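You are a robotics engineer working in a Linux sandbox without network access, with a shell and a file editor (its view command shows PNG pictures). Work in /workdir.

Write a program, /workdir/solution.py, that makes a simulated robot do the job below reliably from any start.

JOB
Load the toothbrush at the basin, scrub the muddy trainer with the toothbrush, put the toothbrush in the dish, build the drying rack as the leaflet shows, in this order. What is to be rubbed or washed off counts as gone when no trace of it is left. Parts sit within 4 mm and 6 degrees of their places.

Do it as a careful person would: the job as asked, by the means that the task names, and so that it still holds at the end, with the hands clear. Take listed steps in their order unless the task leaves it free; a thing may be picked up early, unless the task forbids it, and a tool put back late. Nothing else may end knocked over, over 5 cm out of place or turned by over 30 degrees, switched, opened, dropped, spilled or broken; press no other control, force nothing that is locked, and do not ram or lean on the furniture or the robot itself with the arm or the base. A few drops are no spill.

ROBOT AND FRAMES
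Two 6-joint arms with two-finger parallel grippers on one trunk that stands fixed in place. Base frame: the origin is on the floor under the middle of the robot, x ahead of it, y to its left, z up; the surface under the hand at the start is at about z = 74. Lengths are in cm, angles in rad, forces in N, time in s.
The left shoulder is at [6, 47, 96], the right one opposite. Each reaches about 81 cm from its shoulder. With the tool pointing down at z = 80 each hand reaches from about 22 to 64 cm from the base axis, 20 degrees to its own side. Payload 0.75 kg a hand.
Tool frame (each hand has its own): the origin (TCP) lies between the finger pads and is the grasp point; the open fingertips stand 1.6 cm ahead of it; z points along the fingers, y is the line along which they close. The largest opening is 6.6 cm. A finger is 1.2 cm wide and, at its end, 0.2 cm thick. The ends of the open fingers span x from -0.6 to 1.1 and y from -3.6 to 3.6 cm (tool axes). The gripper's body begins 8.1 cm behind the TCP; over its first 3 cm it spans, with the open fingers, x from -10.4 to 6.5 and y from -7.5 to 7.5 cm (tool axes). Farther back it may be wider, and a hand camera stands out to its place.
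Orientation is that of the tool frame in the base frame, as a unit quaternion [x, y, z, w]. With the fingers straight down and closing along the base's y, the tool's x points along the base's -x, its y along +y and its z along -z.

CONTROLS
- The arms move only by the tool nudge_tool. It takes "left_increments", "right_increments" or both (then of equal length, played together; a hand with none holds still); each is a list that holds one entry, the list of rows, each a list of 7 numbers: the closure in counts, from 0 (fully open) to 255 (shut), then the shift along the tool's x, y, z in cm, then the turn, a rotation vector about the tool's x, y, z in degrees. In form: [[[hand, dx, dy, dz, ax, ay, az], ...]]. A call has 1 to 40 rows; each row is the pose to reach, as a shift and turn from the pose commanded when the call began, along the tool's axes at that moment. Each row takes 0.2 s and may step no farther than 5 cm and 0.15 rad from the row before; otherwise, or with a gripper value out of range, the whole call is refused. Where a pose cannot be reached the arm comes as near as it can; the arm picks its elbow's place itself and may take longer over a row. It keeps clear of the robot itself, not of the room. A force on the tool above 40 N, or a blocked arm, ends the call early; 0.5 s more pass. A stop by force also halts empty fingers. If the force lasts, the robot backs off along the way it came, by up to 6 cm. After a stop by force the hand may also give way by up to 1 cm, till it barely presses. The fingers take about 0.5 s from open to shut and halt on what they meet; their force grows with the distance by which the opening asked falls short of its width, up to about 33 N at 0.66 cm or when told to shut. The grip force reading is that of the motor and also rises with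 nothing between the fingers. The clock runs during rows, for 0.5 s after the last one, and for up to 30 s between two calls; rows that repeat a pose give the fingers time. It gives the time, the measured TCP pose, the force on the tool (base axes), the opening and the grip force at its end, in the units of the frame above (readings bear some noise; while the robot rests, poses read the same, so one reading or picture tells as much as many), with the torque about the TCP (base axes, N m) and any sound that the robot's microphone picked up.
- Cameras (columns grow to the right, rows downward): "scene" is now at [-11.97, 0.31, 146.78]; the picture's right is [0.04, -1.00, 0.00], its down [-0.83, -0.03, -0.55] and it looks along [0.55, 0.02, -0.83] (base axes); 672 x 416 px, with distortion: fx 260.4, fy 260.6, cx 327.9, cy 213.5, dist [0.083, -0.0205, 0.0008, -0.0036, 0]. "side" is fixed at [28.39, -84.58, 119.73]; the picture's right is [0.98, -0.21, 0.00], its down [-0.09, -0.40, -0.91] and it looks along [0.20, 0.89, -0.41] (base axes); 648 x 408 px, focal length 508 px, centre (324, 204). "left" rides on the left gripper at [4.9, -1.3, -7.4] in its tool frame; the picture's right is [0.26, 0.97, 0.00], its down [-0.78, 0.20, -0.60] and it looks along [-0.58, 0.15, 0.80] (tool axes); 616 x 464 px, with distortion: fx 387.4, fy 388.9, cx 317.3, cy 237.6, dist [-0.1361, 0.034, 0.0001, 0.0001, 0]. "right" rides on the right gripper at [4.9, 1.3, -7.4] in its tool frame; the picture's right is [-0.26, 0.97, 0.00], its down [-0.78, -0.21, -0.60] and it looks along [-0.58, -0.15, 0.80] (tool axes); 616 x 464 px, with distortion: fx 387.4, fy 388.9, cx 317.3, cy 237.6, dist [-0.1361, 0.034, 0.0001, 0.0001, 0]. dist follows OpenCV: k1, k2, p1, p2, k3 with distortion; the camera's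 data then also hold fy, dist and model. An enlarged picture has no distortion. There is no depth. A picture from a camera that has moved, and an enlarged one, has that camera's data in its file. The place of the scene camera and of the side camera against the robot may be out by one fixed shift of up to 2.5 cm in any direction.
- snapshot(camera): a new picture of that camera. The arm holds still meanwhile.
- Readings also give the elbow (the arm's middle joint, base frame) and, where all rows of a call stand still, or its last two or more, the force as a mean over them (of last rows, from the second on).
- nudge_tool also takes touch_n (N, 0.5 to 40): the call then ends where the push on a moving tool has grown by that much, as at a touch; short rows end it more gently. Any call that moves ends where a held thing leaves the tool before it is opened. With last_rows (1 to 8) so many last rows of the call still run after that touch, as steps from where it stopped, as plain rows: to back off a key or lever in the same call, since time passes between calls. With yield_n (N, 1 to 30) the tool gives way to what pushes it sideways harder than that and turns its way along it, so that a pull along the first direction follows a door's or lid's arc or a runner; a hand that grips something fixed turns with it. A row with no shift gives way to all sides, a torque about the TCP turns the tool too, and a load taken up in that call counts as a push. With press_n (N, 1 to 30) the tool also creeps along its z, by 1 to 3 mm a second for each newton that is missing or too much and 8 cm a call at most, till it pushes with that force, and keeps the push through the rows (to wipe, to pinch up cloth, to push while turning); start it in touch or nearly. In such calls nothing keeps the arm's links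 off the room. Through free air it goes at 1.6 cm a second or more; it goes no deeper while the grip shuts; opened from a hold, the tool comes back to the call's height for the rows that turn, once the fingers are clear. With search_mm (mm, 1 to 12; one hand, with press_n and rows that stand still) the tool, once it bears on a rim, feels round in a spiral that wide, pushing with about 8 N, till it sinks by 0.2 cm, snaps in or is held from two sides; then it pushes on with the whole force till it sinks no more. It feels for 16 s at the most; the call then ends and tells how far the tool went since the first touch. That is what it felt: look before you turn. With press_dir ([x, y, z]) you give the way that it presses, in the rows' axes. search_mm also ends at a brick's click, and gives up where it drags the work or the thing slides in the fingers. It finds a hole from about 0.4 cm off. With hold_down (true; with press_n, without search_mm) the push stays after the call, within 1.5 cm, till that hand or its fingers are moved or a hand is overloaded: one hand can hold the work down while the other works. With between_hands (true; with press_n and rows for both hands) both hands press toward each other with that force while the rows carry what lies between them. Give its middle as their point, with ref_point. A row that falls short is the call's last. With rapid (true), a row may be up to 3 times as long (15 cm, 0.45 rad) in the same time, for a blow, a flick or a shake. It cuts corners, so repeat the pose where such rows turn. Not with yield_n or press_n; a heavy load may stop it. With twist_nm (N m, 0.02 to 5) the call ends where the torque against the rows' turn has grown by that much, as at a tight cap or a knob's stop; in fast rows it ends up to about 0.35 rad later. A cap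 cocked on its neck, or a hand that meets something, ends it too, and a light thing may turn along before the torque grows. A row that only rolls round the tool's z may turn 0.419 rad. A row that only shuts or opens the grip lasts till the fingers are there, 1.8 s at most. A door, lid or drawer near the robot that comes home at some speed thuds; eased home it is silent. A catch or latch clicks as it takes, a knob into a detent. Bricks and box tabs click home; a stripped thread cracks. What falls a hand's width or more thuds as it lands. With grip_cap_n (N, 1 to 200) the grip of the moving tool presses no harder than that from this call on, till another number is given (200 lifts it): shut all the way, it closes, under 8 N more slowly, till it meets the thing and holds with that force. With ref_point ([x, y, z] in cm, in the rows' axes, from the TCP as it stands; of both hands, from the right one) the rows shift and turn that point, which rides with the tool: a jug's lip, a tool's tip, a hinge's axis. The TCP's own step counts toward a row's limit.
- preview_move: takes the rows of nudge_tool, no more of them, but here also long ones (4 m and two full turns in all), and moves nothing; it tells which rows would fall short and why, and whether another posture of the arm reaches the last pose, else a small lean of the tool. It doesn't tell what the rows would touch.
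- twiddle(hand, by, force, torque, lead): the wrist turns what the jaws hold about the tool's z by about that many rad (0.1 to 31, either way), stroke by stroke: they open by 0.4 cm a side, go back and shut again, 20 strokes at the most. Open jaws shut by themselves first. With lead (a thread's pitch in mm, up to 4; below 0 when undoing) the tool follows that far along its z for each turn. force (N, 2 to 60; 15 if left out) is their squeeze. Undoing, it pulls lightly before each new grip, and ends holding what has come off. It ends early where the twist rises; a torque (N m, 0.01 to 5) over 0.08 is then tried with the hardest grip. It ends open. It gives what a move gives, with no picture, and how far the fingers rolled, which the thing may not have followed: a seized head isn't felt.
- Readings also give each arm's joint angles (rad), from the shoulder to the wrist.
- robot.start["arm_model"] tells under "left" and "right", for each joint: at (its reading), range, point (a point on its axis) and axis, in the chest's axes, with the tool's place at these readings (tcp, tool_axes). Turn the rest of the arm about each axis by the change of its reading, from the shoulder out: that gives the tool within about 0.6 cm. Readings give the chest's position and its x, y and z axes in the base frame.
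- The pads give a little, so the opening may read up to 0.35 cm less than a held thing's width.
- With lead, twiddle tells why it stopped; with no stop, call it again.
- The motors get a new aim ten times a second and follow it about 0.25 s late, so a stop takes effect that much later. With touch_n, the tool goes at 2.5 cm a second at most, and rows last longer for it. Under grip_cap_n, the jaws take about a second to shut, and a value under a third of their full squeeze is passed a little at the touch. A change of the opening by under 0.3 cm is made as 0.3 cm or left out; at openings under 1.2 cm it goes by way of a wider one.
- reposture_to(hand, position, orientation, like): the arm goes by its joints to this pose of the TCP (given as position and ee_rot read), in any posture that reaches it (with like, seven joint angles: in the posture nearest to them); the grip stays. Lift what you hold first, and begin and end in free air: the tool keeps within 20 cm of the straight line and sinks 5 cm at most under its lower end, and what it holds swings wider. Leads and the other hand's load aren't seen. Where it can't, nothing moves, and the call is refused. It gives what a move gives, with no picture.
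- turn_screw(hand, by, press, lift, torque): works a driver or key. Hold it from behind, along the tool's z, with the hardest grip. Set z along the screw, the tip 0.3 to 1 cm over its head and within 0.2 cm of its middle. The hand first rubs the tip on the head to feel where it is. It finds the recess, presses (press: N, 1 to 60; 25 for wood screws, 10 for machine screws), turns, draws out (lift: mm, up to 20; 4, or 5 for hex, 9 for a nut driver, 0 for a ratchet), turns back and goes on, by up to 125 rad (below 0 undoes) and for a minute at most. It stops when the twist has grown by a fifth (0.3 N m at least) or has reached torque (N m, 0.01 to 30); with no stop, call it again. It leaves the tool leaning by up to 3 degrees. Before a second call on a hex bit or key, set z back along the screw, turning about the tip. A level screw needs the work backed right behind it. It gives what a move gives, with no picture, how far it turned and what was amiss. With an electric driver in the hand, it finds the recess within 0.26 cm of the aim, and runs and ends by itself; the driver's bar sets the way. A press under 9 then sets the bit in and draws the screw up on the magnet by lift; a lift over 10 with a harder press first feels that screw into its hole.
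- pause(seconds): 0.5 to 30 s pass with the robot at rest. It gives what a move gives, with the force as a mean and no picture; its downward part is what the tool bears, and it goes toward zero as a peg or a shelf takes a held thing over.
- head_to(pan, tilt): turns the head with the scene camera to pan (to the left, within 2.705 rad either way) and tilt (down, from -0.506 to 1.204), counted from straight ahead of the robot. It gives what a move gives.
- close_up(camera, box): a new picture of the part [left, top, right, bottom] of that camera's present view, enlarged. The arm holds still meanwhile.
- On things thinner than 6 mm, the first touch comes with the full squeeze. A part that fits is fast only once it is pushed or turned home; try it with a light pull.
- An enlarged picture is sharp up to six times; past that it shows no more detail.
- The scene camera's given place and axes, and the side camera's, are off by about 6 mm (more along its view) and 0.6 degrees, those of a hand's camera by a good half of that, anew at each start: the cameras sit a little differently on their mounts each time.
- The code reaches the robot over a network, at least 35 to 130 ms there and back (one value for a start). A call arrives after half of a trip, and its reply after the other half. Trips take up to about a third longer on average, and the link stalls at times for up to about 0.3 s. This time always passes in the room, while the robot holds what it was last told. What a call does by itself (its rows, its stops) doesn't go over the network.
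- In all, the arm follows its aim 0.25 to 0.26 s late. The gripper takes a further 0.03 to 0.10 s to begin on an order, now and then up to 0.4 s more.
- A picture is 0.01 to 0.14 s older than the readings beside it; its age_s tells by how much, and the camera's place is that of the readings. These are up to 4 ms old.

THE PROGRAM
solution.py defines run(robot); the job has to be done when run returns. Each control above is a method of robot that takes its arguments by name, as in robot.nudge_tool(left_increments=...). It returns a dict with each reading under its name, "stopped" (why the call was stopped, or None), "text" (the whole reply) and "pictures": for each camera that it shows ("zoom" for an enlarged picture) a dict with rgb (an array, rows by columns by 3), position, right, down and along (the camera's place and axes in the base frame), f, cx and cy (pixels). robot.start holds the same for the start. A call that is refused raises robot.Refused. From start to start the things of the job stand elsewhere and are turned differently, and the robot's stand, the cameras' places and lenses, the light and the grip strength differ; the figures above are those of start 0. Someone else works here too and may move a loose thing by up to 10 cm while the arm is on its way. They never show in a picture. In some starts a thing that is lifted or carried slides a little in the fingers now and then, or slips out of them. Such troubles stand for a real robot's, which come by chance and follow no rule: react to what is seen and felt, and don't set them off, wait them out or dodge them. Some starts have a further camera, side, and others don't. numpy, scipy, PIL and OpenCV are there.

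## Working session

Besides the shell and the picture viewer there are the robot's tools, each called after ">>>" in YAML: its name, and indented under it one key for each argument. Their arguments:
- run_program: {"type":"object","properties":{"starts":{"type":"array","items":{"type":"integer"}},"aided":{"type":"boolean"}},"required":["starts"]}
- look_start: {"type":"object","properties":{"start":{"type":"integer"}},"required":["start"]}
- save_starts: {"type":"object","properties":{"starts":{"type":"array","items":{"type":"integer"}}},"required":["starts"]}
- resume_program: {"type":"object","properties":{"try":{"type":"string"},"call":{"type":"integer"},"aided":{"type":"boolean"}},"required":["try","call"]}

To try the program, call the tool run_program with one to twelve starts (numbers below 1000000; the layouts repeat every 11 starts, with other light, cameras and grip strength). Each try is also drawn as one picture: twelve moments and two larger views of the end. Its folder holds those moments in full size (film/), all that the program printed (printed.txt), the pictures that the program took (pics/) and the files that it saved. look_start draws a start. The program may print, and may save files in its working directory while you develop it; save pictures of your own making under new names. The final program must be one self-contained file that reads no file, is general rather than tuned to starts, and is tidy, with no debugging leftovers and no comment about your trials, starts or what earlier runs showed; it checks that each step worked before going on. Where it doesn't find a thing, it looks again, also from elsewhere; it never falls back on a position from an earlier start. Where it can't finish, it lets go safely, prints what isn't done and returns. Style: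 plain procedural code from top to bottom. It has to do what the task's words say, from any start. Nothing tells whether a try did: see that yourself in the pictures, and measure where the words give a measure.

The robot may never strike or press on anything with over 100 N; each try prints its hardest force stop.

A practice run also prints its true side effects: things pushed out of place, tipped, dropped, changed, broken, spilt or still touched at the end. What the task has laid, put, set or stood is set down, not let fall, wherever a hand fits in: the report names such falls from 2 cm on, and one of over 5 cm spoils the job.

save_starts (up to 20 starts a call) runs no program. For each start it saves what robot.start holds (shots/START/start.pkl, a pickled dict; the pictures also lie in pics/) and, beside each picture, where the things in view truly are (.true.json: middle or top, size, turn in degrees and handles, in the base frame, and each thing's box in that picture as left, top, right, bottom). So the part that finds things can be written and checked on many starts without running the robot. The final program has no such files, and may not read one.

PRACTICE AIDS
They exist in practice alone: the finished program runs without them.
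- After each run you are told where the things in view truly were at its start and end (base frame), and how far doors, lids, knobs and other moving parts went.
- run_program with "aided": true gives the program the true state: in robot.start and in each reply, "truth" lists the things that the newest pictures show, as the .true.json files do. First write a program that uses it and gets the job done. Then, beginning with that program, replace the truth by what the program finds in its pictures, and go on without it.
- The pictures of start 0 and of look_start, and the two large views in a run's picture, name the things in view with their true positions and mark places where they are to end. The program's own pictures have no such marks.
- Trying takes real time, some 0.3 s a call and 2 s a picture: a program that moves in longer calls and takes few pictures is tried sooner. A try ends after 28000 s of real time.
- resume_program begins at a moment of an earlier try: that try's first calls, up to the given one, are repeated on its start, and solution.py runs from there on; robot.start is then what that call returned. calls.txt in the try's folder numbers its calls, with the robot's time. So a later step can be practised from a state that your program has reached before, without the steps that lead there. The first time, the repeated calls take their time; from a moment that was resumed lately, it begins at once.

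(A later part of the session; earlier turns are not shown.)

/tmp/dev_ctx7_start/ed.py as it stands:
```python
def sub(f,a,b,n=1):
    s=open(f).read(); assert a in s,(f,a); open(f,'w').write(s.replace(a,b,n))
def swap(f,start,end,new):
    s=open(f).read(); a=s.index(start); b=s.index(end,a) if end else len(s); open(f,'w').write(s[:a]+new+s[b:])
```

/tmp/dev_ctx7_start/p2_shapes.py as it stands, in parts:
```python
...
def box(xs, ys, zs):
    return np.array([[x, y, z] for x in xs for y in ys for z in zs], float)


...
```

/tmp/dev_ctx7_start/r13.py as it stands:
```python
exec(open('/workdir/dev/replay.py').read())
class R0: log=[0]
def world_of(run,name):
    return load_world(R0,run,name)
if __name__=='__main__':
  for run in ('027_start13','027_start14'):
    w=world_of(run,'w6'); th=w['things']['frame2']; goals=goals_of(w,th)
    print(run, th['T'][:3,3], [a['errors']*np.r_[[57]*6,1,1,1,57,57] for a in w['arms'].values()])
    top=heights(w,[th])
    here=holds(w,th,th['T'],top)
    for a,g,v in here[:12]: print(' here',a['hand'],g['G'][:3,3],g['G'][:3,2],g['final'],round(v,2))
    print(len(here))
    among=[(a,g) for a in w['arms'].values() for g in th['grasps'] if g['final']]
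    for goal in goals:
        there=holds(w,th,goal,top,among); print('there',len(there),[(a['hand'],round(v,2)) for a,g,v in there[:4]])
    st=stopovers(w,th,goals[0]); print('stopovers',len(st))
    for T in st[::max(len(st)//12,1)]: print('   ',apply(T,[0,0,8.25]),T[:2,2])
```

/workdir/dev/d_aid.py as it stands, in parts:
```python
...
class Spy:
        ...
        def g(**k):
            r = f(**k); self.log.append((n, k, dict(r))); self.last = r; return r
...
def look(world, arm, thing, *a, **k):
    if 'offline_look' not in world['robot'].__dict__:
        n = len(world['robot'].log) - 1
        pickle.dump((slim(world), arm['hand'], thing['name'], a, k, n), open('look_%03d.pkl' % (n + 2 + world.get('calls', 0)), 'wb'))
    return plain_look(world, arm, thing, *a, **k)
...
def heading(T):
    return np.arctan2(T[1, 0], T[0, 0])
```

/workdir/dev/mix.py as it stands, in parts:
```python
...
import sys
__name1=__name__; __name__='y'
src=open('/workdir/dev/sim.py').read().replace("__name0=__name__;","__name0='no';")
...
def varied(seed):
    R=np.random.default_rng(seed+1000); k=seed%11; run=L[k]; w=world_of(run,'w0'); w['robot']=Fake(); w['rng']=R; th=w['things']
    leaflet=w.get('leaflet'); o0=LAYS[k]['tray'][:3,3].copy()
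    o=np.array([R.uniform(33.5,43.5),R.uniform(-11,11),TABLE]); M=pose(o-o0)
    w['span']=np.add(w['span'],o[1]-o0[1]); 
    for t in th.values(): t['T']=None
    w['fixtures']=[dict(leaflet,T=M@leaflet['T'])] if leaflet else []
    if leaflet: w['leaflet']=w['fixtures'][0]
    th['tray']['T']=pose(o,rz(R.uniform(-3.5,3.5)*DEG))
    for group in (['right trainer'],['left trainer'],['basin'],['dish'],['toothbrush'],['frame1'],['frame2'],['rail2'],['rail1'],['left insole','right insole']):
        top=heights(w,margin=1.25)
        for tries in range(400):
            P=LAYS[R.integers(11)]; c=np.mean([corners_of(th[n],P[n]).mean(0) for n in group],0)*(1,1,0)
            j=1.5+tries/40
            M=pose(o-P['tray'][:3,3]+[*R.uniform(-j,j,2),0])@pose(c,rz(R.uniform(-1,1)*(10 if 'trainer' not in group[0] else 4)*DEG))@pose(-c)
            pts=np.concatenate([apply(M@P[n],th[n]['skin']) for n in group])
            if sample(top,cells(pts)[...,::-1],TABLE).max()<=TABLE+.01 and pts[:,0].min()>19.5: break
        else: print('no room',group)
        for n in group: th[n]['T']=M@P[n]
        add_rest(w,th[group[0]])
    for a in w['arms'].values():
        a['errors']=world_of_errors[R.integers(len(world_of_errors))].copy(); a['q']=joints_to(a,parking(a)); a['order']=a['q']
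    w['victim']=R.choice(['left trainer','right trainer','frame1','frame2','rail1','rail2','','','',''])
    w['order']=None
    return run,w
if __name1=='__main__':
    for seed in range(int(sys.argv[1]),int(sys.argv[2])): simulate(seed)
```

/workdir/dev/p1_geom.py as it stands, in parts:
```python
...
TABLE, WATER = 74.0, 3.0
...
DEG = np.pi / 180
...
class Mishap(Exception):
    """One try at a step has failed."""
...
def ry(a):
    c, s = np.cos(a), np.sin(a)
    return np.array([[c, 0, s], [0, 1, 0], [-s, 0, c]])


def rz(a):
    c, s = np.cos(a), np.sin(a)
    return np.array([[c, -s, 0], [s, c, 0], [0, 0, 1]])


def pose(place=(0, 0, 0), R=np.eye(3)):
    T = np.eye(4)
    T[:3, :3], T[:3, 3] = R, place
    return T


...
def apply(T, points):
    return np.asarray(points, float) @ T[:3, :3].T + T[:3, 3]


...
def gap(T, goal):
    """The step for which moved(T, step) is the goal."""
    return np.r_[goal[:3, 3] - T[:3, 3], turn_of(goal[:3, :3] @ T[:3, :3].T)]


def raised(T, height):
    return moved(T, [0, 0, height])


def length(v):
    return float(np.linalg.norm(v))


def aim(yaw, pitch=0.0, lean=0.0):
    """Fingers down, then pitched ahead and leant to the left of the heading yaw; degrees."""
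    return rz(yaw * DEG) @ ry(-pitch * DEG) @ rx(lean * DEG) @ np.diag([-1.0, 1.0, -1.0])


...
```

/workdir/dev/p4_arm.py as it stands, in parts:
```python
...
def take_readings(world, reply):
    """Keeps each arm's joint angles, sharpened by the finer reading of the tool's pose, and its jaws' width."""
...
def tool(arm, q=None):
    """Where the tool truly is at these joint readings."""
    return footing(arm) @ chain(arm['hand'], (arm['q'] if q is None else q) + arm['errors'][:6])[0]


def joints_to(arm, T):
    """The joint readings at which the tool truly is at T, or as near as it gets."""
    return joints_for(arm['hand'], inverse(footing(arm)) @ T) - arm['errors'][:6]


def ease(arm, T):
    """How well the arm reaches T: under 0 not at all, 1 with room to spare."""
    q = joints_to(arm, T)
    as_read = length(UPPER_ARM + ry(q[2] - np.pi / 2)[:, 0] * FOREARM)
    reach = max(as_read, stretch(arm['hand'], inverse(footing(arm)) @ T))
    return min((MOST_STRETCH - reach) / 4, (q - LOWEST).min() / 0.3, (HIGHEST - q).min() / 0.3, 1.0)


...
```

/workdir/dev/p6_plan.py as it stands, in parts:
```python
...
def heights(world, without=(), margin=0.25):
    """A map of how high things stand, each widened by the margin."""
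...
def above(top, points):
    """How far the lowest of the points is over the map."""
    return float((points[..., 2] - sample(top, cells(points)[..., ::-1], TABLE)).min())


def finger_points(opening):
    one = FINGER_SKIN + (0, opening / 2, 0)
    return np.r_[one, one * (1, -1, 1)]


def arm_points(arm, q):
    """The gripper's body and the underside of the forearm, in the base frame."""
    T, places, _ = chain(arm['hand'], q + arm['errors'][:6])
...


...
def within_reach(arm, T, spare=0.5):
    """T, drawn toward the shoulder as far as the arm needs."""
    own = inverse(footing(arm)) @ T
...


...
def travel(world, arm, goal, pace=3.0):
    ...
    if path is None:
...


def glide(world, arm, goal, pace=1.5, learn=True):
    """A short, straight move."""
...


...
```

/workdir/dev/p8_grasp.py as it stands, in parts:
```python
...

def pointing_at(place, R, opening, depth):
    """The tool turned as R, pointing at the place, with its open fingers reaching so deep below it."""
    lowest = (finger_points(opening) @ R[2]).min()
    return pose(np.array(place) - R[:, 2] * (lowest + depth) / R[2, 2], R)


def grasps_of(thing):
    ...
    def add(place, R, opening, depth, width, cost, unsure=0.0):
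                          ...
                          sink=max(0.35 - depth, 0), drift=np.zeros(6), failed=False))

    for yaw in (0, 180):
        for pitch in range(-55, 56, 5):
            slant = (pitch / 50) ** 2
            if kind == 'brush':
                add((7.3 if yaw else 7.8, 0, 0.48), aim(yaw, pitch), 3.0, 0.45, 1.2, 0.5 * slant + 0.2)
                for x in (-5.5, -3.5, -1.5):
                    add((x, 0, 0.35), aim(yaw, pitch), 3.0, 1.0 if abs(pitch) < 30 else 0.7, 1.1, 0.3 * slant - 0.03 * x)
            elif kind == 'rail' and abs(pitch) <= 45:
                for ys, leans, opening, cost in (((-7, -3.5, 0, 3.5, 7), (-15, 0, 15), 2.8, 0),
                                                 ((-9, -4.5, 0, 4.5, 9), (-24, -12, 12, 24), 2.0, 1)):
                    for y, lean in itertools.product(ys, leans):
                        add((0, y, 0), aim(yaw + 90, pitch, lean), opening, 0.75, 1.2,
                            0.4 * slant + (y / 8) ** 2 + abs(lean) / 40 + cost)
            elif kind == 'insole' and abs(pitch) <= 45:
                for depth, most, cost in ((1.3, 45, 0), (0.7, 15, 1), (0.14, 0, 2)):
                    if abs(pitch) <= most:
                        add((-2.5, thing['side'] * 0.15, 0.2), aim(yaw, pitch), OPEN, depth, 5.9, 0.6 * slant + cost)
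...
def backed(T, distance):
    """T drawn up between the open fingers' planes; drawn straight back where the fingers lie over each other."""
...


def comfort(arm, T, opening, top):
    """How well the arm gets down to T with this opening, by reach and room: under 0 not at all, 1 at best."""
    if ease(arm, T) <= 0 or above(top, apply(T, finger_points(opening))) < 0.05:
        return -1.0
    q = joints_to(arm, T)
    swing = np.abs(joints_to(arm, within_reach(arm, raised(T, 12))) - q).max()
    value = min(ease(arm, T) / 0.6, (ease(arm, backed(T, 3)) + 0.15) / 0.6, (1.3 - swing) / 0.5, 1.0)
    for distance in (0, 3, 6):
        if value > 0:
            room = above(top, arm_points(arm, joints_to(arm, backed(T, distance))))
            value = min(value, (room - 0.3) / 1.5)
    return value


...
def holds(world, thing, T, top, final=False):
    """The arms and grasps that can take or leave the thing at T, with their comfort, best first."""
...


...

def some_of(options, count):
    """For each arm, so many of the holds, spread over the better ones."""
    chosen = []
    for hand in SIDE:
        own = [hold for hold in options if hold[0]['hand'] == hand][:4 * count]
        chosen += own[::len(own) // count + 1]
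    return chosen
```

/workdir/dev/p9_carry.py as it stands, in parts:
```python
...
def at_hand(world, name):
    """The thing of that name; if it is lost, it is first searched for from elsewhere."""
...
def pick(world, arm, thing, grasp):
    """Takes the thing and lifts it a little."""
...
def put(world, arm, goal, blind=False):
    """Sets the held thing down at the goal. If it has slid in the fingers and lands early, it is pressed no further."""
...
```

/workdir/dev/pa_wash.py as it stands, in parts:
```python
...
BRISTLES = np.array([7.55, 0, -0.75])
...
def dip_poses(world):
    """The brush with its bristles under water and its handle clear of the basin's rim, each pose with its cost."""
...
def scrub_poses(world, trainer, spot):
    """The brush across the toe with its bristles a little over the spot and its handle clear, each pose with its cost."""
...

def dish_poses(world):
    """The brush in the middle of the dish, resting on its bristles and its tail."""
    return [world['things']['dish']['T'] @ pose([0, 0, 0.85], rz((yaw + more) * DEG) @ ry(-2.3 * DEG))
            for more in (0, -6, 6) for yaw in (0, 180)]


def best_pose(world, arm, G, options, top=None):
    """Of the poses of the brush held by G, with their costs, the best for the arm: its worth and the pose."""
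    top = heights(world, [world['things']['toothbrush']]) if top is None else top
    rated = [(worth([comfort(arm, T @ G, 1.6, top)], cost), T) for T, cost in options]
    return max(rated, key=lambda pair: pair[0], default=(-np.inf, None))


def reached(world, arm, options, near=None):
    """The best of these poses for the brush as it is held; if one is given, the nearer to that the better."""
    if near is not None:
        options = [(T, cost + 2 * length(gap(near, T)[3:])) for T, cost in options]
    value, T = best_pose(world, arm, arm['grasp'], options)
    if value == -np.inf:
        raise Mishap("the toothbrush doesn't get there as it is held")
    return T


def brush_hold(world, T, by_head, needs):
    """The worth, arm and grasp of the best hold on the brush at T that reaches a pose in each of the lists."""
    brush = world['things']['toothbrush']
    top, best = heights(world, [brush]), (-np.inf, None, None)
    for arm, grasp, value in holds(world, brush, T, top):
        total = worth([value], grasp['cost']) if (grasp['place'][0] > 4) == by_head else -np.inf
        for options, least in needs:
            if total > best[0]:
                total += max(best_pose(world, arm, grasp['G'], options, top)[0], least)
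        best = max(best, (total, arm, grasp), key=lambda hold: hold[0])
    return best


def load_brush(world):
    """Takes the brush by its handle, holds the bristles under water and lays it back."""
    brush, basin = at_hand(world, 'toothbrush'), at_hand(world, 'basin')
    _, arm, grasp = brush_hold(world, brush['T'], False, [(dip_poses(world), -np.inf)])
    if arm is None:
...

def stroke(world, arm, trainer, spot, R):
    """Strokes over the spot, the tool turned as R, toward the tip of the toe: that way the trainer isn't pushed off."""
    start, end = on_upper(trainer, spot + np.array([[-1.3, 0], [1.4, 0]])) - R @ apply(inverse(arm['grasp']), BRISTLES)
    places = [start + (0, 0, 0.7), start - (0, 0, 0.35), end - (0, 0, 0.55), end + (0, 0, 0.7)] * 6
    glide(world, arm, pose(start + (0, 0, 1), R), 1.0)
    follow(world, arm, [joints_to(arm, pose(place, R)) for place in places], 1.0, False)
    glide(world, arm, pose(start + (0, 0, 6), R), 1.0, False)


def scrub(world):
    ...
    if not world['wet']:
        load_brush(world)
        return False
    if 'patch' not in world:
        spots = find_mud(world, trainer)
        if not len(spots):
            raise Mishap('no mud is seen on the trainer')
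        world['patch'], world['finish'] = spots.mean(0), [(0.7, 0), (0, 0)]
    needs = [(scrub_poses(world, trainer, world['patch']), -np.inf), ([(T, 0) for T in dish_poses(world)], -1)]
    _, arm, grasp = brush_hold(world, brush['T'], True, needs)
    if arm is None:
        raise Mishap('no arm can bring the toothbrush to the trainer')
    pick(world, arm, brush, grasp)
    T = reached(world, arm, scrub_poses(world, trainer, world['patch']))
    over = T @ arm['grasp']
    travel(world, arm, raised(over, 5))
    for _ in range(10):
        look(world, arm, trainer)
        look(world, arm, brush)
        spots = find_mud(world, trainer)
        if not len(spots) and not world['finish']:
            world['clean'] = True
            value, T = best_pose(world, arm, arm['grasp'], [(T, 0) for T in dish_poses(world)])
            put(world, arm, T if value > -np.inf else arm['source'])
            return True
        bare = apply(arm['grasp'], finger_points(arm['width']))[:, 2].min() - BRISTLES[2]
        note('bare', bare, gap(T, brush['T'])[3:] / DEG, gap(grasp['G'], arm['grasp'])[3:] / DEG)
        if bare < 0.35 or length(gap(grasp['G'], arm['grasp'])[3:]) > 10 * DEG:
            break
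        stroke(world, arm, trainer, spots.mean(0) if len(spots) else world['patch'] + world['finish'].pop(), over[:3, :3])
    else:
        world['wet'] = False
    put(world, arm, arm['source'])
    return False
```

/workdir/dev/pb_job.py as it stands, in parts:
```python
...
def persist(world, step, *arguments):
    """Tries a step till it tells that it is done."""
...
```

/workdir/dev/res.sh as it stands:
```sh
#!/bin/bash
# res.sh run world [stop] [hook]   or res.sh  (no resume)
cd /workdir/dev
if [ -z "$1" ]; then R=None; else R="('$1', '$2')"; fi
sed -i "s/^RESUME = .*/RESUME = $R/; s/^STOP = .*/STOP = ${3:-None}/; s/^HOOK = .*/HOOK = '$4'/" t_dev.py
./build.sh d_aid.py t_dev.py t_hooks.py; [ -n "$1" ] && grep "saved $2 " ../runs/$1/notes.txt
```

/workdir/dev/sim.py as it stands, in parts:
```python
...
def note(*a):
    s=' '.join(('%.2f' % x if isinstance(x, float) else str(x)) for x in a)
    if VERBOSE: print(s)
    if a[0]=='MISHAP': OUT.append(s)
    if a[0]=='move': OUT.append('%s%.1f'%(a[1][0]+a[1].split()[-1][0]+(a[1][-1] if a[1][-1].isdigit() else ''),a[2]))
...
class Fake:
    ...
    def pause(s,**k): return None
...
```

```bash
cd /workdir/dev; cat > r23.py <<'E'
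import sys
exec(open('/workdir/dev/mix.py').read().replace("__name1=__name__;","__name1='no';"))
for seed in map(int,sys.argv[1:]):
    run,w=varied(seed); th=w['things']; b=th['toothbrush']; tr=th['right trainer']
    d=lambda t:'(%.0f %.0f %.0f°)'%(*t['T'][:2,3],heading(t['T'])/DEG)
    top=heights(w,[b]); H=holds(w,b,b['T'],top)
    head=[h for h in H if h[1]['place'][0]>4]
    S=scrub_poses(w,tr,np.array([8,.3]))
    ok=[(a['hand'][0],g) for a in w['arms'].values() for g in b['grasps'] if g['place'][0]>4 and best_pose(w,a,g['G'],S,top)[0]>-np.inf]
    pit=lambda g:int(round(np.arcsin(g['G'][0,2])/DEG))
    print(seed,'brush',d(b),'rt',d(tr),'lt',d(th['left trainer']),'basin',d(th['basin']),'holds',len(H),'head',[(h[0]['hand'][0],pit(h[1])) for h in head][:12],'scrubposes',len(S),'ok',sorted(set((h,pit(g)) for h,g in ok)))
E
python3 r23.py 13 16 25 28 34 41 48 53 78 84 32 77 101 | sed "s/'//g" | cut -c1-420; grep -n "MOST_STRETCH\|def ease" -A0 p4_arm.py; sed -n 1,86p p4_arm.py
```

```text
13 brush (64 36 10°) rt (39 15 -0°) lt (42 28 0°) basin (72 22 7°) holds 52 head [(l, 35), (l, 30), (l, 35), (l, 30), (l, 40), (l, 45), (l, 25), (l, 25)] scrubposes 6 ok [(l, -55), (l, -50), (l, -45), (l, -40), (l, -35), (l, -30), (l, -25), (l, -20), (l, -15), (l, -10), (l, -5), (l, 0), (l, 5), (l, 10), (r, -55)]
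16 brush (61 42 -16°) rt (36 23 1°) lt (36 35 2°) basin (63 31 6°) holds 57 head [] scrubposes 5 ok [(l, -55), (l, -50), (l, -45), (l, -40), (l, -35), (l, -30), (l, -25), (l, -20), (l, -15), (l, -10), (l, -5), (l, 0), (l, 5), (l, 10), (l, 15), (l, 20), (l, 25), (l, 30), (l, 35), (l, 40), (l, 45)]
25 brush (69 46 -6°) rt (47 27 6°) lt (39 40 3°) basin (71 34 15°) holds 26 head [] scrubposes 9 ok [(l, -55), (l, -50), (l, -45), (l, -40), (l, -35), (l, -30), (l, -25), (l, -20), (l, -15), (l, -10), (l, -5), (l, 0), (l, 10), (l, 15), (l, 20), (l, 25), (l, 30), (l, 35), (l, 40), (l, 45)]
28 brush (64 45 33°) rt (43 20 1°) lt (47 33 -7°) basin (70 28 5°) holds 63 head [(l, 25), (l, 25), (l, 20), (l, 20), (l, 30), (l, 30), (l, 35), (l, 35), (l, 40), (l, 15), (l, 45), (l, 15)] scrubposes 5 ok [(l, -50), (l, -45), (l, -40), (l, -35), (l, -30), (l, -25), (l, -20), (l, -15), (l, -10), (l, -5), (l, 0), (l, 5), (l, 10)]
34 brush (65 37 14°) rt (42 18 8°) lt (44 29 2°) basin (68 17 24°) holds 48 head [(l, 40), (l, 35), (l, 45), (l, 35), (l, 30), (l, 30)] scrubposes 4 ok [(l, -50), (l, -45), (l, -40), (l, -35), (l, -30), (l, -25), (l, -20), (l, -15), (l, -10), (l, -5), (l, 0)]
41 brush (67 43 -21°) rt (43 22 -1°) lt (43 35 -2°) basin (78 25 2°) holds 71 head [(l, 45), (l, 40), (l, 35), (l, 35), (l, 30)] scrubposes 7 ok [(l, -55), (l, -50), (l, -45), (l, -40), (l, -35), (l, -30), (l, -25), (l, -20), (l, -15), (l, -10), (l, -5), (l, 0), (l, 5), (l, 10), (l, 15), (l, 20), (l, 25)]
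48 brush (64 37 17°) rt (40 16 -4°) lt (41 27 2°) basin (80 21 -0°) holds 66 head [(l, 25), (l, 30), (l, 30), (l, 25), (l, 35), (l, 35), (l, 40), (l, 20), (l, 45), (l, 20)] scrubposes 6 ok [(l, -55), (l, -50), (l, -45), (l, -40), (l, -35), (l, -30), (l, -25), (l, -20), (l, -15), (l, -10), (l, -5), (l, 0), (l, 5), (l, 10)]
53 brush (68 41 20°) rt (44 20 -2°) lt (48 32 -8°) basin (79 28 13°) holds 30 head [(l, 45), (l, 40)] scrubposes 5 ok [(l, -50), (l, -45), (l, -40), (l, -35), (l, -30), (l, -25), (l, -20), (l, -15), (l, -10), (l, -5)]
78 brush (68 39 22°) rt (41 17 -1°) lt (41 34 -4°) basin (79 23 2°) holds 49 head [(l, 45), (l, 40), (l, 35)] scrubposes 7 ok [(l, -55), (l, -50), (l, -45), (l, -40), (l, -35), (l, -30), (l, -25), (l, -20), (l, -15), (l, -10), (l, -5), (l, 0), (l, 20), (l, 25), (l, 30), (l, 35), (l, 40)]
84 brush (66 33 -13°) rt (41 13 -0°) lt (49 25 -9°) basin (81 23 3°) holds 26 head [(l, 40), (l, 35), (l, 30)] scrubposes 5 ok [(l, -55), (l, -50), (l, -45), (l, -40), (l, -35), (l, -30), (l, -25), (l, -20), (l, -15), (l, -10), (l, -5)]
32 brush (60 39 9°) rt (49 18 1°) lt (37 30 5°) basin (80 19 -1°) holds 84 head [(l, 15), (l, 20), (l, 20), (l, 25), (l, 25), (l, 30), (l, 30), (l, 15), (l, 10), (l, 35), (l, 35), (l, 10)] scrubposes 10 ok [(l, -55), (l, -50), (l, -45), (l, -40), (l, -35), (l, -30), (l, -25), (l, -20), (l, -15), (l, -10), (l, 20), (l, 25), (l, 30), (l, 35), (l, 40), (l, 45)]
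77 brush (67 37 25°) rt (50 15 8°) lt (39 26 3°) basin (81 22 0°) holds 55 head [(l, 45), (l, 40)] scrubposes 10 ok [(l, -55), (l, -50), (l, -45), (l, -40), (l, -35), (l, -30), (l, -25), (l, 35), (l, 40), (l, 45)]
101 brush (62 38 -22°) rt (40 16 1°) lt (42 32 -1°) basin (71 22 -4°) holds 64 head [(l, 20), (l, 25), (l, 30), (l, 30), (l, 15), (l, 35), (l, 35), (l, 25), (l, 20), (l, 15), (l, 40)] scrubposes 6 ok [(l, -55), (l, -50), (l, -45), (l, -40), (l, -35), (l, -30), (l, -25), (l, -20), (l, -15), (l, -10), (l, -5), (l, 0), (l, 5), (l, 10), (l, 15), (l, 20), (l, 25), (l, 30), (l, 35)]
7:MOST_STRETCH, MOST_JUMP = 59.3, 0.8
--
54:def ease(arm, T):
--
59:    return min((MOST_STRETCH - reach) / 4, (q - LOWEST).min() / 0.3, (HIGHEST - q).min() / 0.3, 1.0)


# ---------------------------------------------------------------- the arms

LOWEST = np.array([-2.95, -1.7, 0.2, -2.95, 0.2, -2.95])
HIGHEST = np.array([2.95, 1.15, 2.95, 2.95, 2.1, 2.95])
MOST_STRETCH, MOST_JUMP = 59.3, 0.8
FRICTION = np.array([0.14, 1.1, 0.4, 0.16, 0.25, 0.18]) * DEG
LEAST_MOVE = np.array([0.04, 0.04, 0.05, 0.1, 0.1, 0.15]) * DEG
# How far the six joint readings, the shoulder's place and its tilt may be out.
ERROR_SPREAD = np.r_[[3 * DEG] * 6, [1.5] * 3, [0.5 * DEG] * 2]
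OPEN = 6.6


def read_tool(reply, hand):
    return pose(reply[hand + '_position'], Rotation.from_quat(reply[hand + '_ee_rot']).as_matrix())


def new_arm(hand, start):
    mount = inverse(read_tool(start, hand)) @ camera_pose(start['pictures'][hand])
    return dict(hand=hand, errors=np.zeros(11), cover=np.diag(ERROR_SPREAD ** 2), looks=[], mount=mount,
                edges=np.array([-FRICTION, FRICTION]), opening=OPEN, held=None, parked=False)


def take_readings(world, reply):
    """Keeps each arm's joint angles, sharpened by the finer reading of the tool's pose, and its jaws' width."""
    weights = 1 / np.r_[[0.015] * 3, [0.0008] * 3]
    for hand, arm in world['arms'].items():
        q = np.delete(reply[hand + '_joint angles'], 2)
        A = jacobian(hand, q) * weights[:, None]
        miss = gap(chain(hand, q)[0], read_tool(reply, hand)) * weights
        arm['q'] = q + np.linalg.solve(A.T @ A + np.eye(6) / 0.0007 ** 2, A.T @ miss)
        arm['width'] = reply[hand + '_gripper_width']
        if arm['held']:
            arm['held']['T'] = tool(arm) @ inverse(arm['grasp'])
    return reply


def footing(arm):
    errors, centre = arm['errors'], shoulder(arm['hand'])
    return pose(centre + errors[6:9], turn([errors[9], errors[10], 0])) @ pose(-centre)


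def tool(arm, q=None):
    """Where the tool truly is at these joint readings."""
    return footing(arm) @ chain(arm['hand'], (arm['q'] if q is None else q) + arm['errors'][:6])[0]


def joints_to(arm, T):
    """The joint readings at which the tool truly is at T, or as near as it gets."""
    return joints_for(arm['hand'], inverse(footing(arm)) @ T) - arm['errors'][:6]


def ease(arm, T):
    """How well the arm reaches T: under 0 not at all, 1 with room to spare."""
    q = joints_to(arm, T)
    as_read = length(UPPER_ARM + ry(q[2] - np.pi / 2)[:, 0] * FOREARM)
    reach = max(as_read, stretch(arm['hand'], inverse(footing(arm)) @ T))
    return min((MOST_STRETCH - reach) / 4, (q - LOWEST).min() / 0.3, (HIGHEST - q).min() / 0.3, 1.0)


def error_terms(arm, q):
    """How the tool's pose changes with each of the arm's errors."""
    J = jacobian(arm['hand'], q + arm['errors'][:6])
    lever = tool(arm, q)[:3, 3] - shoulder(arm['hand'])
    return np.c_[J, np.eye(6)[:, :3], np.r_[np.cross(np.eye(3)[:2], lever).T, np.eye(3)[:, :2]]]


def calibrate(arm):
    """Fits the arm's errors to all that its camera has seen, the latest look counting most."""
    for _ in range(4):
        normal_matrix, pull = np.diag(ERROR_SPREAD ** -2.0), -arm['errors'] / ERROR_SPREAD ** 2
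        for age, look in enumerate(arm['looks'][::-1]):
            slack = np.r_[[0.07] * 3, [0.15 * DEG] * 3] * (1 + age / 10 if age else 0.2)
            trust = np.linalg.inv(look['cover'] + np.diag(slack ** 2))
            miss, A = gap(tool(arm, look['q']), look['T']), error_terms(arm, look['q'])
            trust /= np.sqrt(1 + miss @ trust @ miss / 30)
            normal_matrix, pull = normal_matrix + A.T @ trust @ A, pull + A.T @ trust @ miss
        arm['errors'] = arm['errors'] + np.linalg.solve(normal_matrix, pull)
    arm['cover'] = np.linalg.inv(normal_matrix)


def doubt(arm, q):
    """The spread of the tool's true pose at these readings."""
    A = error_terms(arm, q)
    return np.sqrt(np.diag(A @ arm['cover'] @ A.T))
```

```bash
cd /workdir/dev; sleep 200; cat /tmp/mix_a.txt /tmp/mix_b.txt | grep -c " OK "; cat /tmp/mix_a.txt /tmp/mix_b.txt | grep -vE " OK " | cut -c1-200 | tail -6; mkdir -p /tmp/bak; cp p*.py /tmp/bak/; cat > /tmp/e.py <<'E'
exec(open('/workdir/dev/ed.py').read())
swap('p8_grasp.py', 'def comfort(', 'def some_of(', '''def merit(arm, T, opening, top):
    """How well the arm gets down to T with this opening, by reach and room: from -1 up to 0, or NO_WAY."""
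    if ease(arm, T) <= 0 or above(top, apply(T, finger_points(opening))) < 0.05:
        return NO_WAY
    q = joints_to(arm, T)
    swing = np.abs(joints_to(arm, within_reach(arm, raised(T, 12))) - q).max()
    value = min(ease(arm, T) / 0.6, (ease(arm, backed(T, 3)) + 0.15) / 0.6, (1.3 - swing) / 0.5, 1.0)
    for distance in (0, 3, 6):
        if value > 0:
            room = above(top, arm_points(arm, joints_to(arm, backed(T, distance))))
            value = min(value, (room - 0.3) / 1.5)
    return -(1 - value) ** 2 if value > 0 else NO_WAY


def cost_of(grasp, final):
    return grasp['cost'] + final * grasp['unsure']


def ranked(rated, final=False):
    """Of these holds, each an arm, a grasp and its merit, those that serve, best first."""
    return sorted([hold for hold in rated if hold[2] > NO_WAY], key=lambda hold: cost_of(hold[1], final) - hold[2])


def holds(world, thing, T, top, final=False):
    """The holds that can take or leave the thing at T."""
    return ranked([(arm, grasp, merit(arm, T @ grasp['G'], grasp['opening'], top))
                   for arm in world['arms'].values() for grasp in thing['grasps']], final)


def best_between(options, T, top, final, least=NO_WAY):
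    """Of the holds at one end of a move, the best that also serves at its other end T: merit, arm, grasp."""
    best = (NO_WAY, None, None)
    for arm, grasp, value in options:
        value -= cost_of(grasp, final)
        if value > max(best[0], least):
            value += merit(arm, T @ grasp['G'], grasp['opening'], top)
            best = max(best, (value, arm, grasp), key=lambda option: option[0])
    return best


def stopovers(world, thing):
    """Free places where the thing can be left on its way, on the rack or the table, each with a height map for the hand."""
    things, kind, found = world['things'], thing['kind'], []
    if kind in ('trainer', 'insole'):
        top = heights(world, [other for other in things.values() if other is thing or other['kind'] != kind], 1.0)
        close = heights(world, [thing])
        spots = box([0], (-5.6, 5.6), [0]) if kind == 'trainer' else box((0, -1.5), np.arange(-7.5, 7.6, 1.5), [0])
        found += [(things['tray']['T'] @ pose(spot + (0, 0, thing['place'][2, 3])), top, close) for spot in spots]
    if kind != 'insole':
        lying = BRUSH_LAID if kind == 'brush' else thing['lying']
        top = heights(world, [thing], 2.0)
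        found += [(pose([x, y, TABLE], rz(yaw * DEG)) @ lying, top, top)
                  for x in range(30, 68, 3) for y in np.arange(world['span'][0] + 15, world['span'][1] - 15, 4)
                  for yaw in ((-20, 0, 20) if kind == 'trainer' else range(0, 360, 30))]
    return [(T, for_hand) for T, top, for_hand in found if above(top, apply(T, thing['skin'])) > -0.3]


def by_stopover(world, thing, here, there, best):
    """The move to a stopover from which one of the holds there can go on, if that beats the best move so far."""
    for T, top in stopovers(world, thing):
        detour = 0.6 + length(gap(thing['T'], T)[:3]) / 200
        second = best_between(there, T, top, True, best[0] + detour)[0] - detour
        if second > best[0]:
            first, arm, grasp = best_between(some_of(here, 24), T, top, False, 2 * (best[0] - second))
            best = max(best, (0.5 * first + second, arm, grasp, T), key=lambda move: move[0])
    return best


def next_move(world, thing, goals):
    """The arm and the grasp with which to take the thing, and the pose to bring it to: a goal or a stopover."""
    top = heights(world, [thing])
    here = holds(world, thing, thing['T'], top)
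    best = max([(*best_between(here, goal, top, True), goal) for goal in goals], key=lambda move: move[0])
    if best[0] < -0.9:
        there = [hold for goal in goals for hold in some_of(holds(world, thing, goal, top, True), 16)]
        best = by_stopover(world, thing, here, there, best)
    note('move', thing['name'], best[0])
    if best[0] == NO_WAY:
        raise Mishap("no arm can bring the %s to its place" % thing['name'])
    return best[1:]


''')
sub('p8_grasp.py', '''def pointing_at(''', '''NO_WAY = -np.inf
# The brush on a flat top, where it rests on its bristles and its tail.
BRUSH_LAID = pose([0, 0, 0.45], ry(-2.3 * DEG))


def pointing_at(''')
sub('p8_grasp.py', '''                    add((x, 0, 0.35), aim(yaw, pitch), 3.0, 1.0 if abs(pitch) < 30 else 0.7, 1.1, 0.3 * slant - 0.03 * x)
''', '''                    add((x, 0, 0.35), aim(yaw, pitch), 3.0, 1.0 if abs(pitch) < 30 else 0.7, 1.1, 0.3 * slant - 0.03 * x)
                add((-1, 0, 0.35), aim(yaw, pitch), 3.0, 0.65, 1.1, 0.3 * slant + 0.3)
''')
swap('pa_wash.py', 'def dish_poses(', 'def stroke(', '''def dish_poses(world):
    """The brush in the middle of the dish."""
    return [world['things']['dish']['T'] @ pose([0, 0, 0.4], rz((yaw + more) * DEG)) @ BRUSH_LAID
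            for more in (0, -6, 6) for yaw in (0, 180)]


def best_pose(world, arm, G, options, top=None):
    """Of the poses of the brush held by G, with their costs, the best for the arm: its merit and the pose."""
    top = heights(world, [world['things']['toothbrush']]) if top is None else top
    best = (NO_WAY, None)
    for T, cost in sorted(options, key=lambda option: option[1]):
        if -cost > best[0]:
            best = max(best, (merit(arm, T @ G, 1.6, top) - cost, T), key=lambda pair: pair[0])
    return best


def reached(world, arm, options, near=None):
    """The best of these poses for the brush as it is held; if one is given, the nearer to that the better."""
    if near is not None:
        options = [(T, cost + 2 * length(gap(near, T)[3:])) for T, cost in options]
    value, T = best_pose(world, arm, arm['grasp'], options)
    if value == NO_WAY:
        raise Mishap("the toothbrush doesn't get there as it is held")
    return T


def take_brush(world, by_head, needs):
    """Takes the brush so that it reaches a pose in each of the lists, and gives the arm.

    Each list comes with the merit of doing without it. Where the brush lies badly, it is only laid elsewhere for now.
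    """
    brush = world['things']['toothbrush']
    top = heights(world, [brush])
    fitting = [grasp for grasp in brush['grasps'] if (grasp['place'][0] > 4) == by_head]
    there = ranked([(arm, grasp, sum(max(best_pose(world, arm, grasp['G'], options, top)[0], least)
                                     for options, least in needs))
                    for arm in world['arms'].values() for grasp in fitting])
    best = (*best_between(there, brush['T'], top, False), None)
    note('direct', best[0])
    if best[0] < -1.8:
        best = by_stopover(world, brush, holds(world, brush, brush['T'], top), some_of(there, 24), best)
    value, arm, grasp, stopover = best
    note('move', 'toothbrush', value)
    if value == NO_WAY:
        raise Mishap('no arm can bring the toothbrush to the %s' % ('trainer' if by_head else 'basin'))
    pick(world, arm, brush, grasp)
    if stopover is None:
        return arm
    put(world, arm, stopover)
    brush['flat'] = True
    return None


def load_brush(world):
    """Takes the brush by its handle, holds the bristles under water and lays it back."""
    brush, basin = at_hand(world, 'toothbrush'), at_hand(world, 'basin')
    arm = take_brush(world, False, [(dip_poses(world), NO_WAY)])
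    if arm is None:
        return False
    T = reached(world, arm, dip_poses(world))
    travel(world, arm, within_reach(arm, raised(T @ arm['grasp'], 8)))
    look(world, arm, basin)
    look(world, arm, brush)
    goal = reached(world, arm, dip_poses(world), T) @ arm['grasp']
    travel(world, arm, within_reach(arm, raised(goal, 8)), 1.5)
    glide(world, arm, goal, 1.0)
    take_readings(world, world['robot'].pause(seconds=2))
    look(world, arm, brush)
    world['wet'] = apply(brush['T'], BRISTLES)[2] < TABLE + WATER - 0.6
    note('under water', TABLE + WATER - apply(brush['T'], BRISTLES)[2])
    glide(world, arm, raised(tool(arm), 7), 1.0)
    take_readings(world, world['robot'].pause(seconds=1.5))
    put(world, arm, arm['source'])
    return world['wet']


''')
sub('pa_wash.py', '''    needs = [(scrub_poses(world, trainer, world['patch']), -np.inf), ([(T, 0) for T in dish_poses(world)], -1)]
    _, arm, grasp = brush_hold(world, brush['T'], True, needs)
    if arm is None:
        raise Mishap('no arm can bring the toothbrush to the trainer')
    pick(world, arm, brush, grasp)
''', '''    in_dish = [(T, 0) for T in dish_poses(world)]
    arm = take_brush(world, True, [(scrub_poses(world, trainer, world['patch']), NO_WAY), (in_dish, -1)])
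    if arm is None:
        return False
''')
sub('pa_wash.py', '''            value, T = best_pose(world, arm, arm['grasp'], [(T, 0) for T in dish_poses(world)])
            put(world, arm, T if value > -np.inf else arm['source'])''', '''            value, T = best_pose(world, arm, arm['grasp'], in_dish)
            put(world, arm, T if value > NO_WAY else arm['source'])''')
sub('pa_wash.py', "gap(grasp['G'], arm['grasp'])[3:] / DEG)", "gap(arm['chosen']['G'], arm['grasp'])[3:] / DEG)")
sub('pa_wash.py', "length(gap(grasp['G'], arm['grasp'])[3:])", "length(gap(arm['chosen']['G'], arm['grasp'])[3:])")
E
python3 /tmp/e.py; grep -n "comfort\|worth\|np.inf" p*.py | cut -c1-150; ./res.sh; cat > r24.py <<'E'
import sys
exec(open('/workdir/dev/mix.py').read().replace("__name1=__name__;","__name1='no';"))
def note(*a):
    if a[0] in('direct','MISHAP'): print(' ',a[0],np.round(a[1],2) if a[0]=='direct' else a[1],'%.0fs'%(time.time()-t0),end='')
for run in L:
    w=world_of(run,'w0'); w['robot']=Fake(); w['rng']=np.random.default_rng(0); w['wet']=False; t0=time.time()
    for a in w['arms'].values(): a['order']=a['q']
    print(run,end=''); print(persist(w,load_brush) and persist(w,scrub))
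E
python3 r24.py
```

```text
108
41 start58 rail2 FAIL 8s MISHAP no arm can bring the toothbrush to the trainer
48 start54  FAIL 7s MISHAP no arm can bring the toothbrush to the trainer
53 start59  FAIL 6s MISHAP no arm can bring the toothbrush to the trainer
56 start51  FAIL 9s MISHAP no arm can bring the toothbrush to the trainer
78 start51 frame1 FAIL 20s LIMIT ['persist', 'scrub', 'stroke'] LIMIT ['persist', 'scrub', 'stroke'] LIMIT ['persist', 'scrub', 'stroke'] tt-2.6 tt-1.4 rt-0.8 rt-0.1 lt-0.3 ff1-0.5 ff2-inf MISHAP no a
84 start57  FAIL 3s MISHAP no arm can bring the toothbrush to the basin
p6_plan.py:119:        room = np.inf
p8_grasp.py:5:NO_WAY = -np.inf
2141 ../solution.py
038_start50  direct -0.45 13s  direct -0.34 14sTrue
038_start51  direct -0.41 10s  direct -0.2 11sTrue
038_start52  direct -0.53 12s  direct -0.44 13sTrue
038_start53  direct -0.1 11s  direct -0.2 11sTrue
038_start54  direct -0.13 11s  direct -1.3 11sTrue
038_start55  direct -0.23 11s  direct -0.2 12sTrue
038_start56  direct -0.37 11s  direct -0.38 12sTrue
038_start57  direct -0.15 10s  direct -0.54 11sTrue
038_start58  direct -0.45 12s  direct -0.85 13sTrue
038_start59  direct -0.27 12s  direct -0.25 13sTrue
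038_start60  direct -0.68 13s  direct -0.2 14sTrue
```

```bash
cd /workdir/dev; sed -i 's/    for seed in range(int(sys.argv\[1\]),int(sys.argv\[2\])): simulate(seed)$/    for seed in (range(int(sys.argv[1]),int(sys.argv[2])) if len(sys.argv)==3 else map(int,sys.argv[1:])): simulate(seed)/' mix.py; sed -i "s/    if a\[0\]=='MISHAP': OUT.append(s)/    if a[0]=='MISHAP': OUT.append(s)\n    if a[0]=='direct': OUT.append('d%.1f'%a[1])/" sim.py; (OMP_NUM_THREADS=1 python3 mix.py 13 16 25 28 34 41 48 > /tmp/m1.txt 2>&1 &); OMP_NUM_THREADS=1 timeout 560 python3 mix.py 53 56 78 84 32 77 101 > /tmp/m2.txt 2>&1; sleep 15; cat /tmp/m1.txt /tmp/m2.txt | cut -c1-330
```

```text
13 start52 right trainer OK 34s d-0.5 tt-0.5 d-inf tt-1.2 d-0.2 tt-0.2 rt-0.7 MISHAP moved by [-4.  2.] rt-0.7 rt-0.0 lt-0.3 ff1-0.2 ff2-1.7 ff2-0.0 rr2-0.3 rr1-0.0 li-0.0 ri-0.0
16 start55  OK 27s d-0.1 tt-0.1 d-inf tt-1.3 d-0.5 tt-0.5 rt-0.0 lt-0.0 ff1-0.1 ff2-0.9 ff2-0.0 rr2-0.4 rr1-0.0 li-0.8 ri-0.0
25 start53  OK 32s d-0.3 tt-0.3 d-inf tt-1.1 d-0.3 tt-0.3 rt-0.0 lt-0.0 ff1-0.8 ff2-1.5 ff2-0.0 rr2-0.4 rr1-0.0 li-0.9 li-0.1 ri-0.0
28 start56 frame2 OK 29s d-0.3 tt-0.3 d-inf tt-1.1 d-0.2 tt-0.2 rt-0.5 lt-0.0 ff1-0.7 ff2-1.3 ff2-0.0 rr2-0.2 rr1-0.0 li-0.9 li-0.0 ri-0.0
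34 start51  OK 36s d-0.4 tt-0.4 d-inf tt-1.3 d-0.5 tt-0.5 rt-0.8 rt-0.1 lt-0.3 ff1-0.2 ff2-2.3 ff2-0.0 rr2-1.1 rr1-0.0 li-0.1 ri-0.0
41 start58 rail2 OK 31s d-0.6 tt-0.6 d-inf tt-1.5 d-0.2 tt-0.2 rt-0.2 lt-0.0 ff1-0.3 ff2-1.5 ff2-0.0 rr2-0.1 MISHAP moved by [ 8. -0.] rr2-0.1 rr1-0.0 li-0.2 ri-0.0
48 start54  OK 33s d-1.5 tt-1.5 d-inf tt-1.0 d-0.2 tt-0.2 rt-0.7 rt-0.0 lt-0.3 ff1-0.1 ff2-1.7 ff2-0.0 rr2-0.4 rr1-0.0 li-0.0 ri-0.0
53 start59  FAIL 27s d-1.7 tt-1.7 d-inf tt-1.2 d-0.3 tt-0.3 rt-0.8 rt-0.1 lt-0.2 ff1-0.5 ff2-inf MISHAP no arm can bring the frame2 to its place
56 start51  FAIL 16s d-1.1 tt-1.1 d-inf tt-inf MISHAP no arm can bring the toothbrush to the trainer
78 start51 frame1 FAIL 24s d-0.8 tt-0.8 d-3.6 tt-3.6 LIMIT ['persist', 'scrub', 'stroke'] LIMIT ['persist', 'scrub', 'stroke'] LIMIT ['persist', 'scrub', 'stroke'] tt-0.3 rt-0.8 rt-0.1 lt-0.3 ff1-0.5 ff2-inf MISHAP no arm can bring the frame2 to its place
84 start57  FAIL 17s d-inf tt-inf MISHAP no arm can bring the toothbrush to the basin
32 start60 frame1 OK 86s d-2.3 tt-2.3 MISHAP the toothbrush doesn't get there as it is held d-2.3 tt-2.3 MISHAP the toothbrush doesn't get there as it is held d-2.6 tt-2.6 MISHAP the toothbrush doesn't get there as it is held d-2.7 tt-2.7 MISHAP the toothbrush doesn't get there as it is held d-2.9 tt-2.9 d-0.7 tt-0.7 rt-0.7 rt-0
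77 start50 rail2 OK 45s d-1.6 tt-1.6 MISHAP the toothbrush doesn't get there as it is held d-1.7 tt-1.7 d-2.2 tt-2.2 rt-0.7 rt-0.0 lt-0.4 ff1-0.3 ff2-1.9 ff2-0.0 rr2-0.5 rr1-0.0 li-0.0 ri-0.0
101 start52 frame2 OK 35s d-0.4 tt-0.4 d-1.8 tt-1.8 LIMIT ['persist', 'scrub', 'stroke'] rt-0.7 rt-0.0 lt-0.3 ff1-0.2 ff2-1.6 ff2-0.0 rr2-1.2 rr1-0.0 li-0.0 ri-0.0
```

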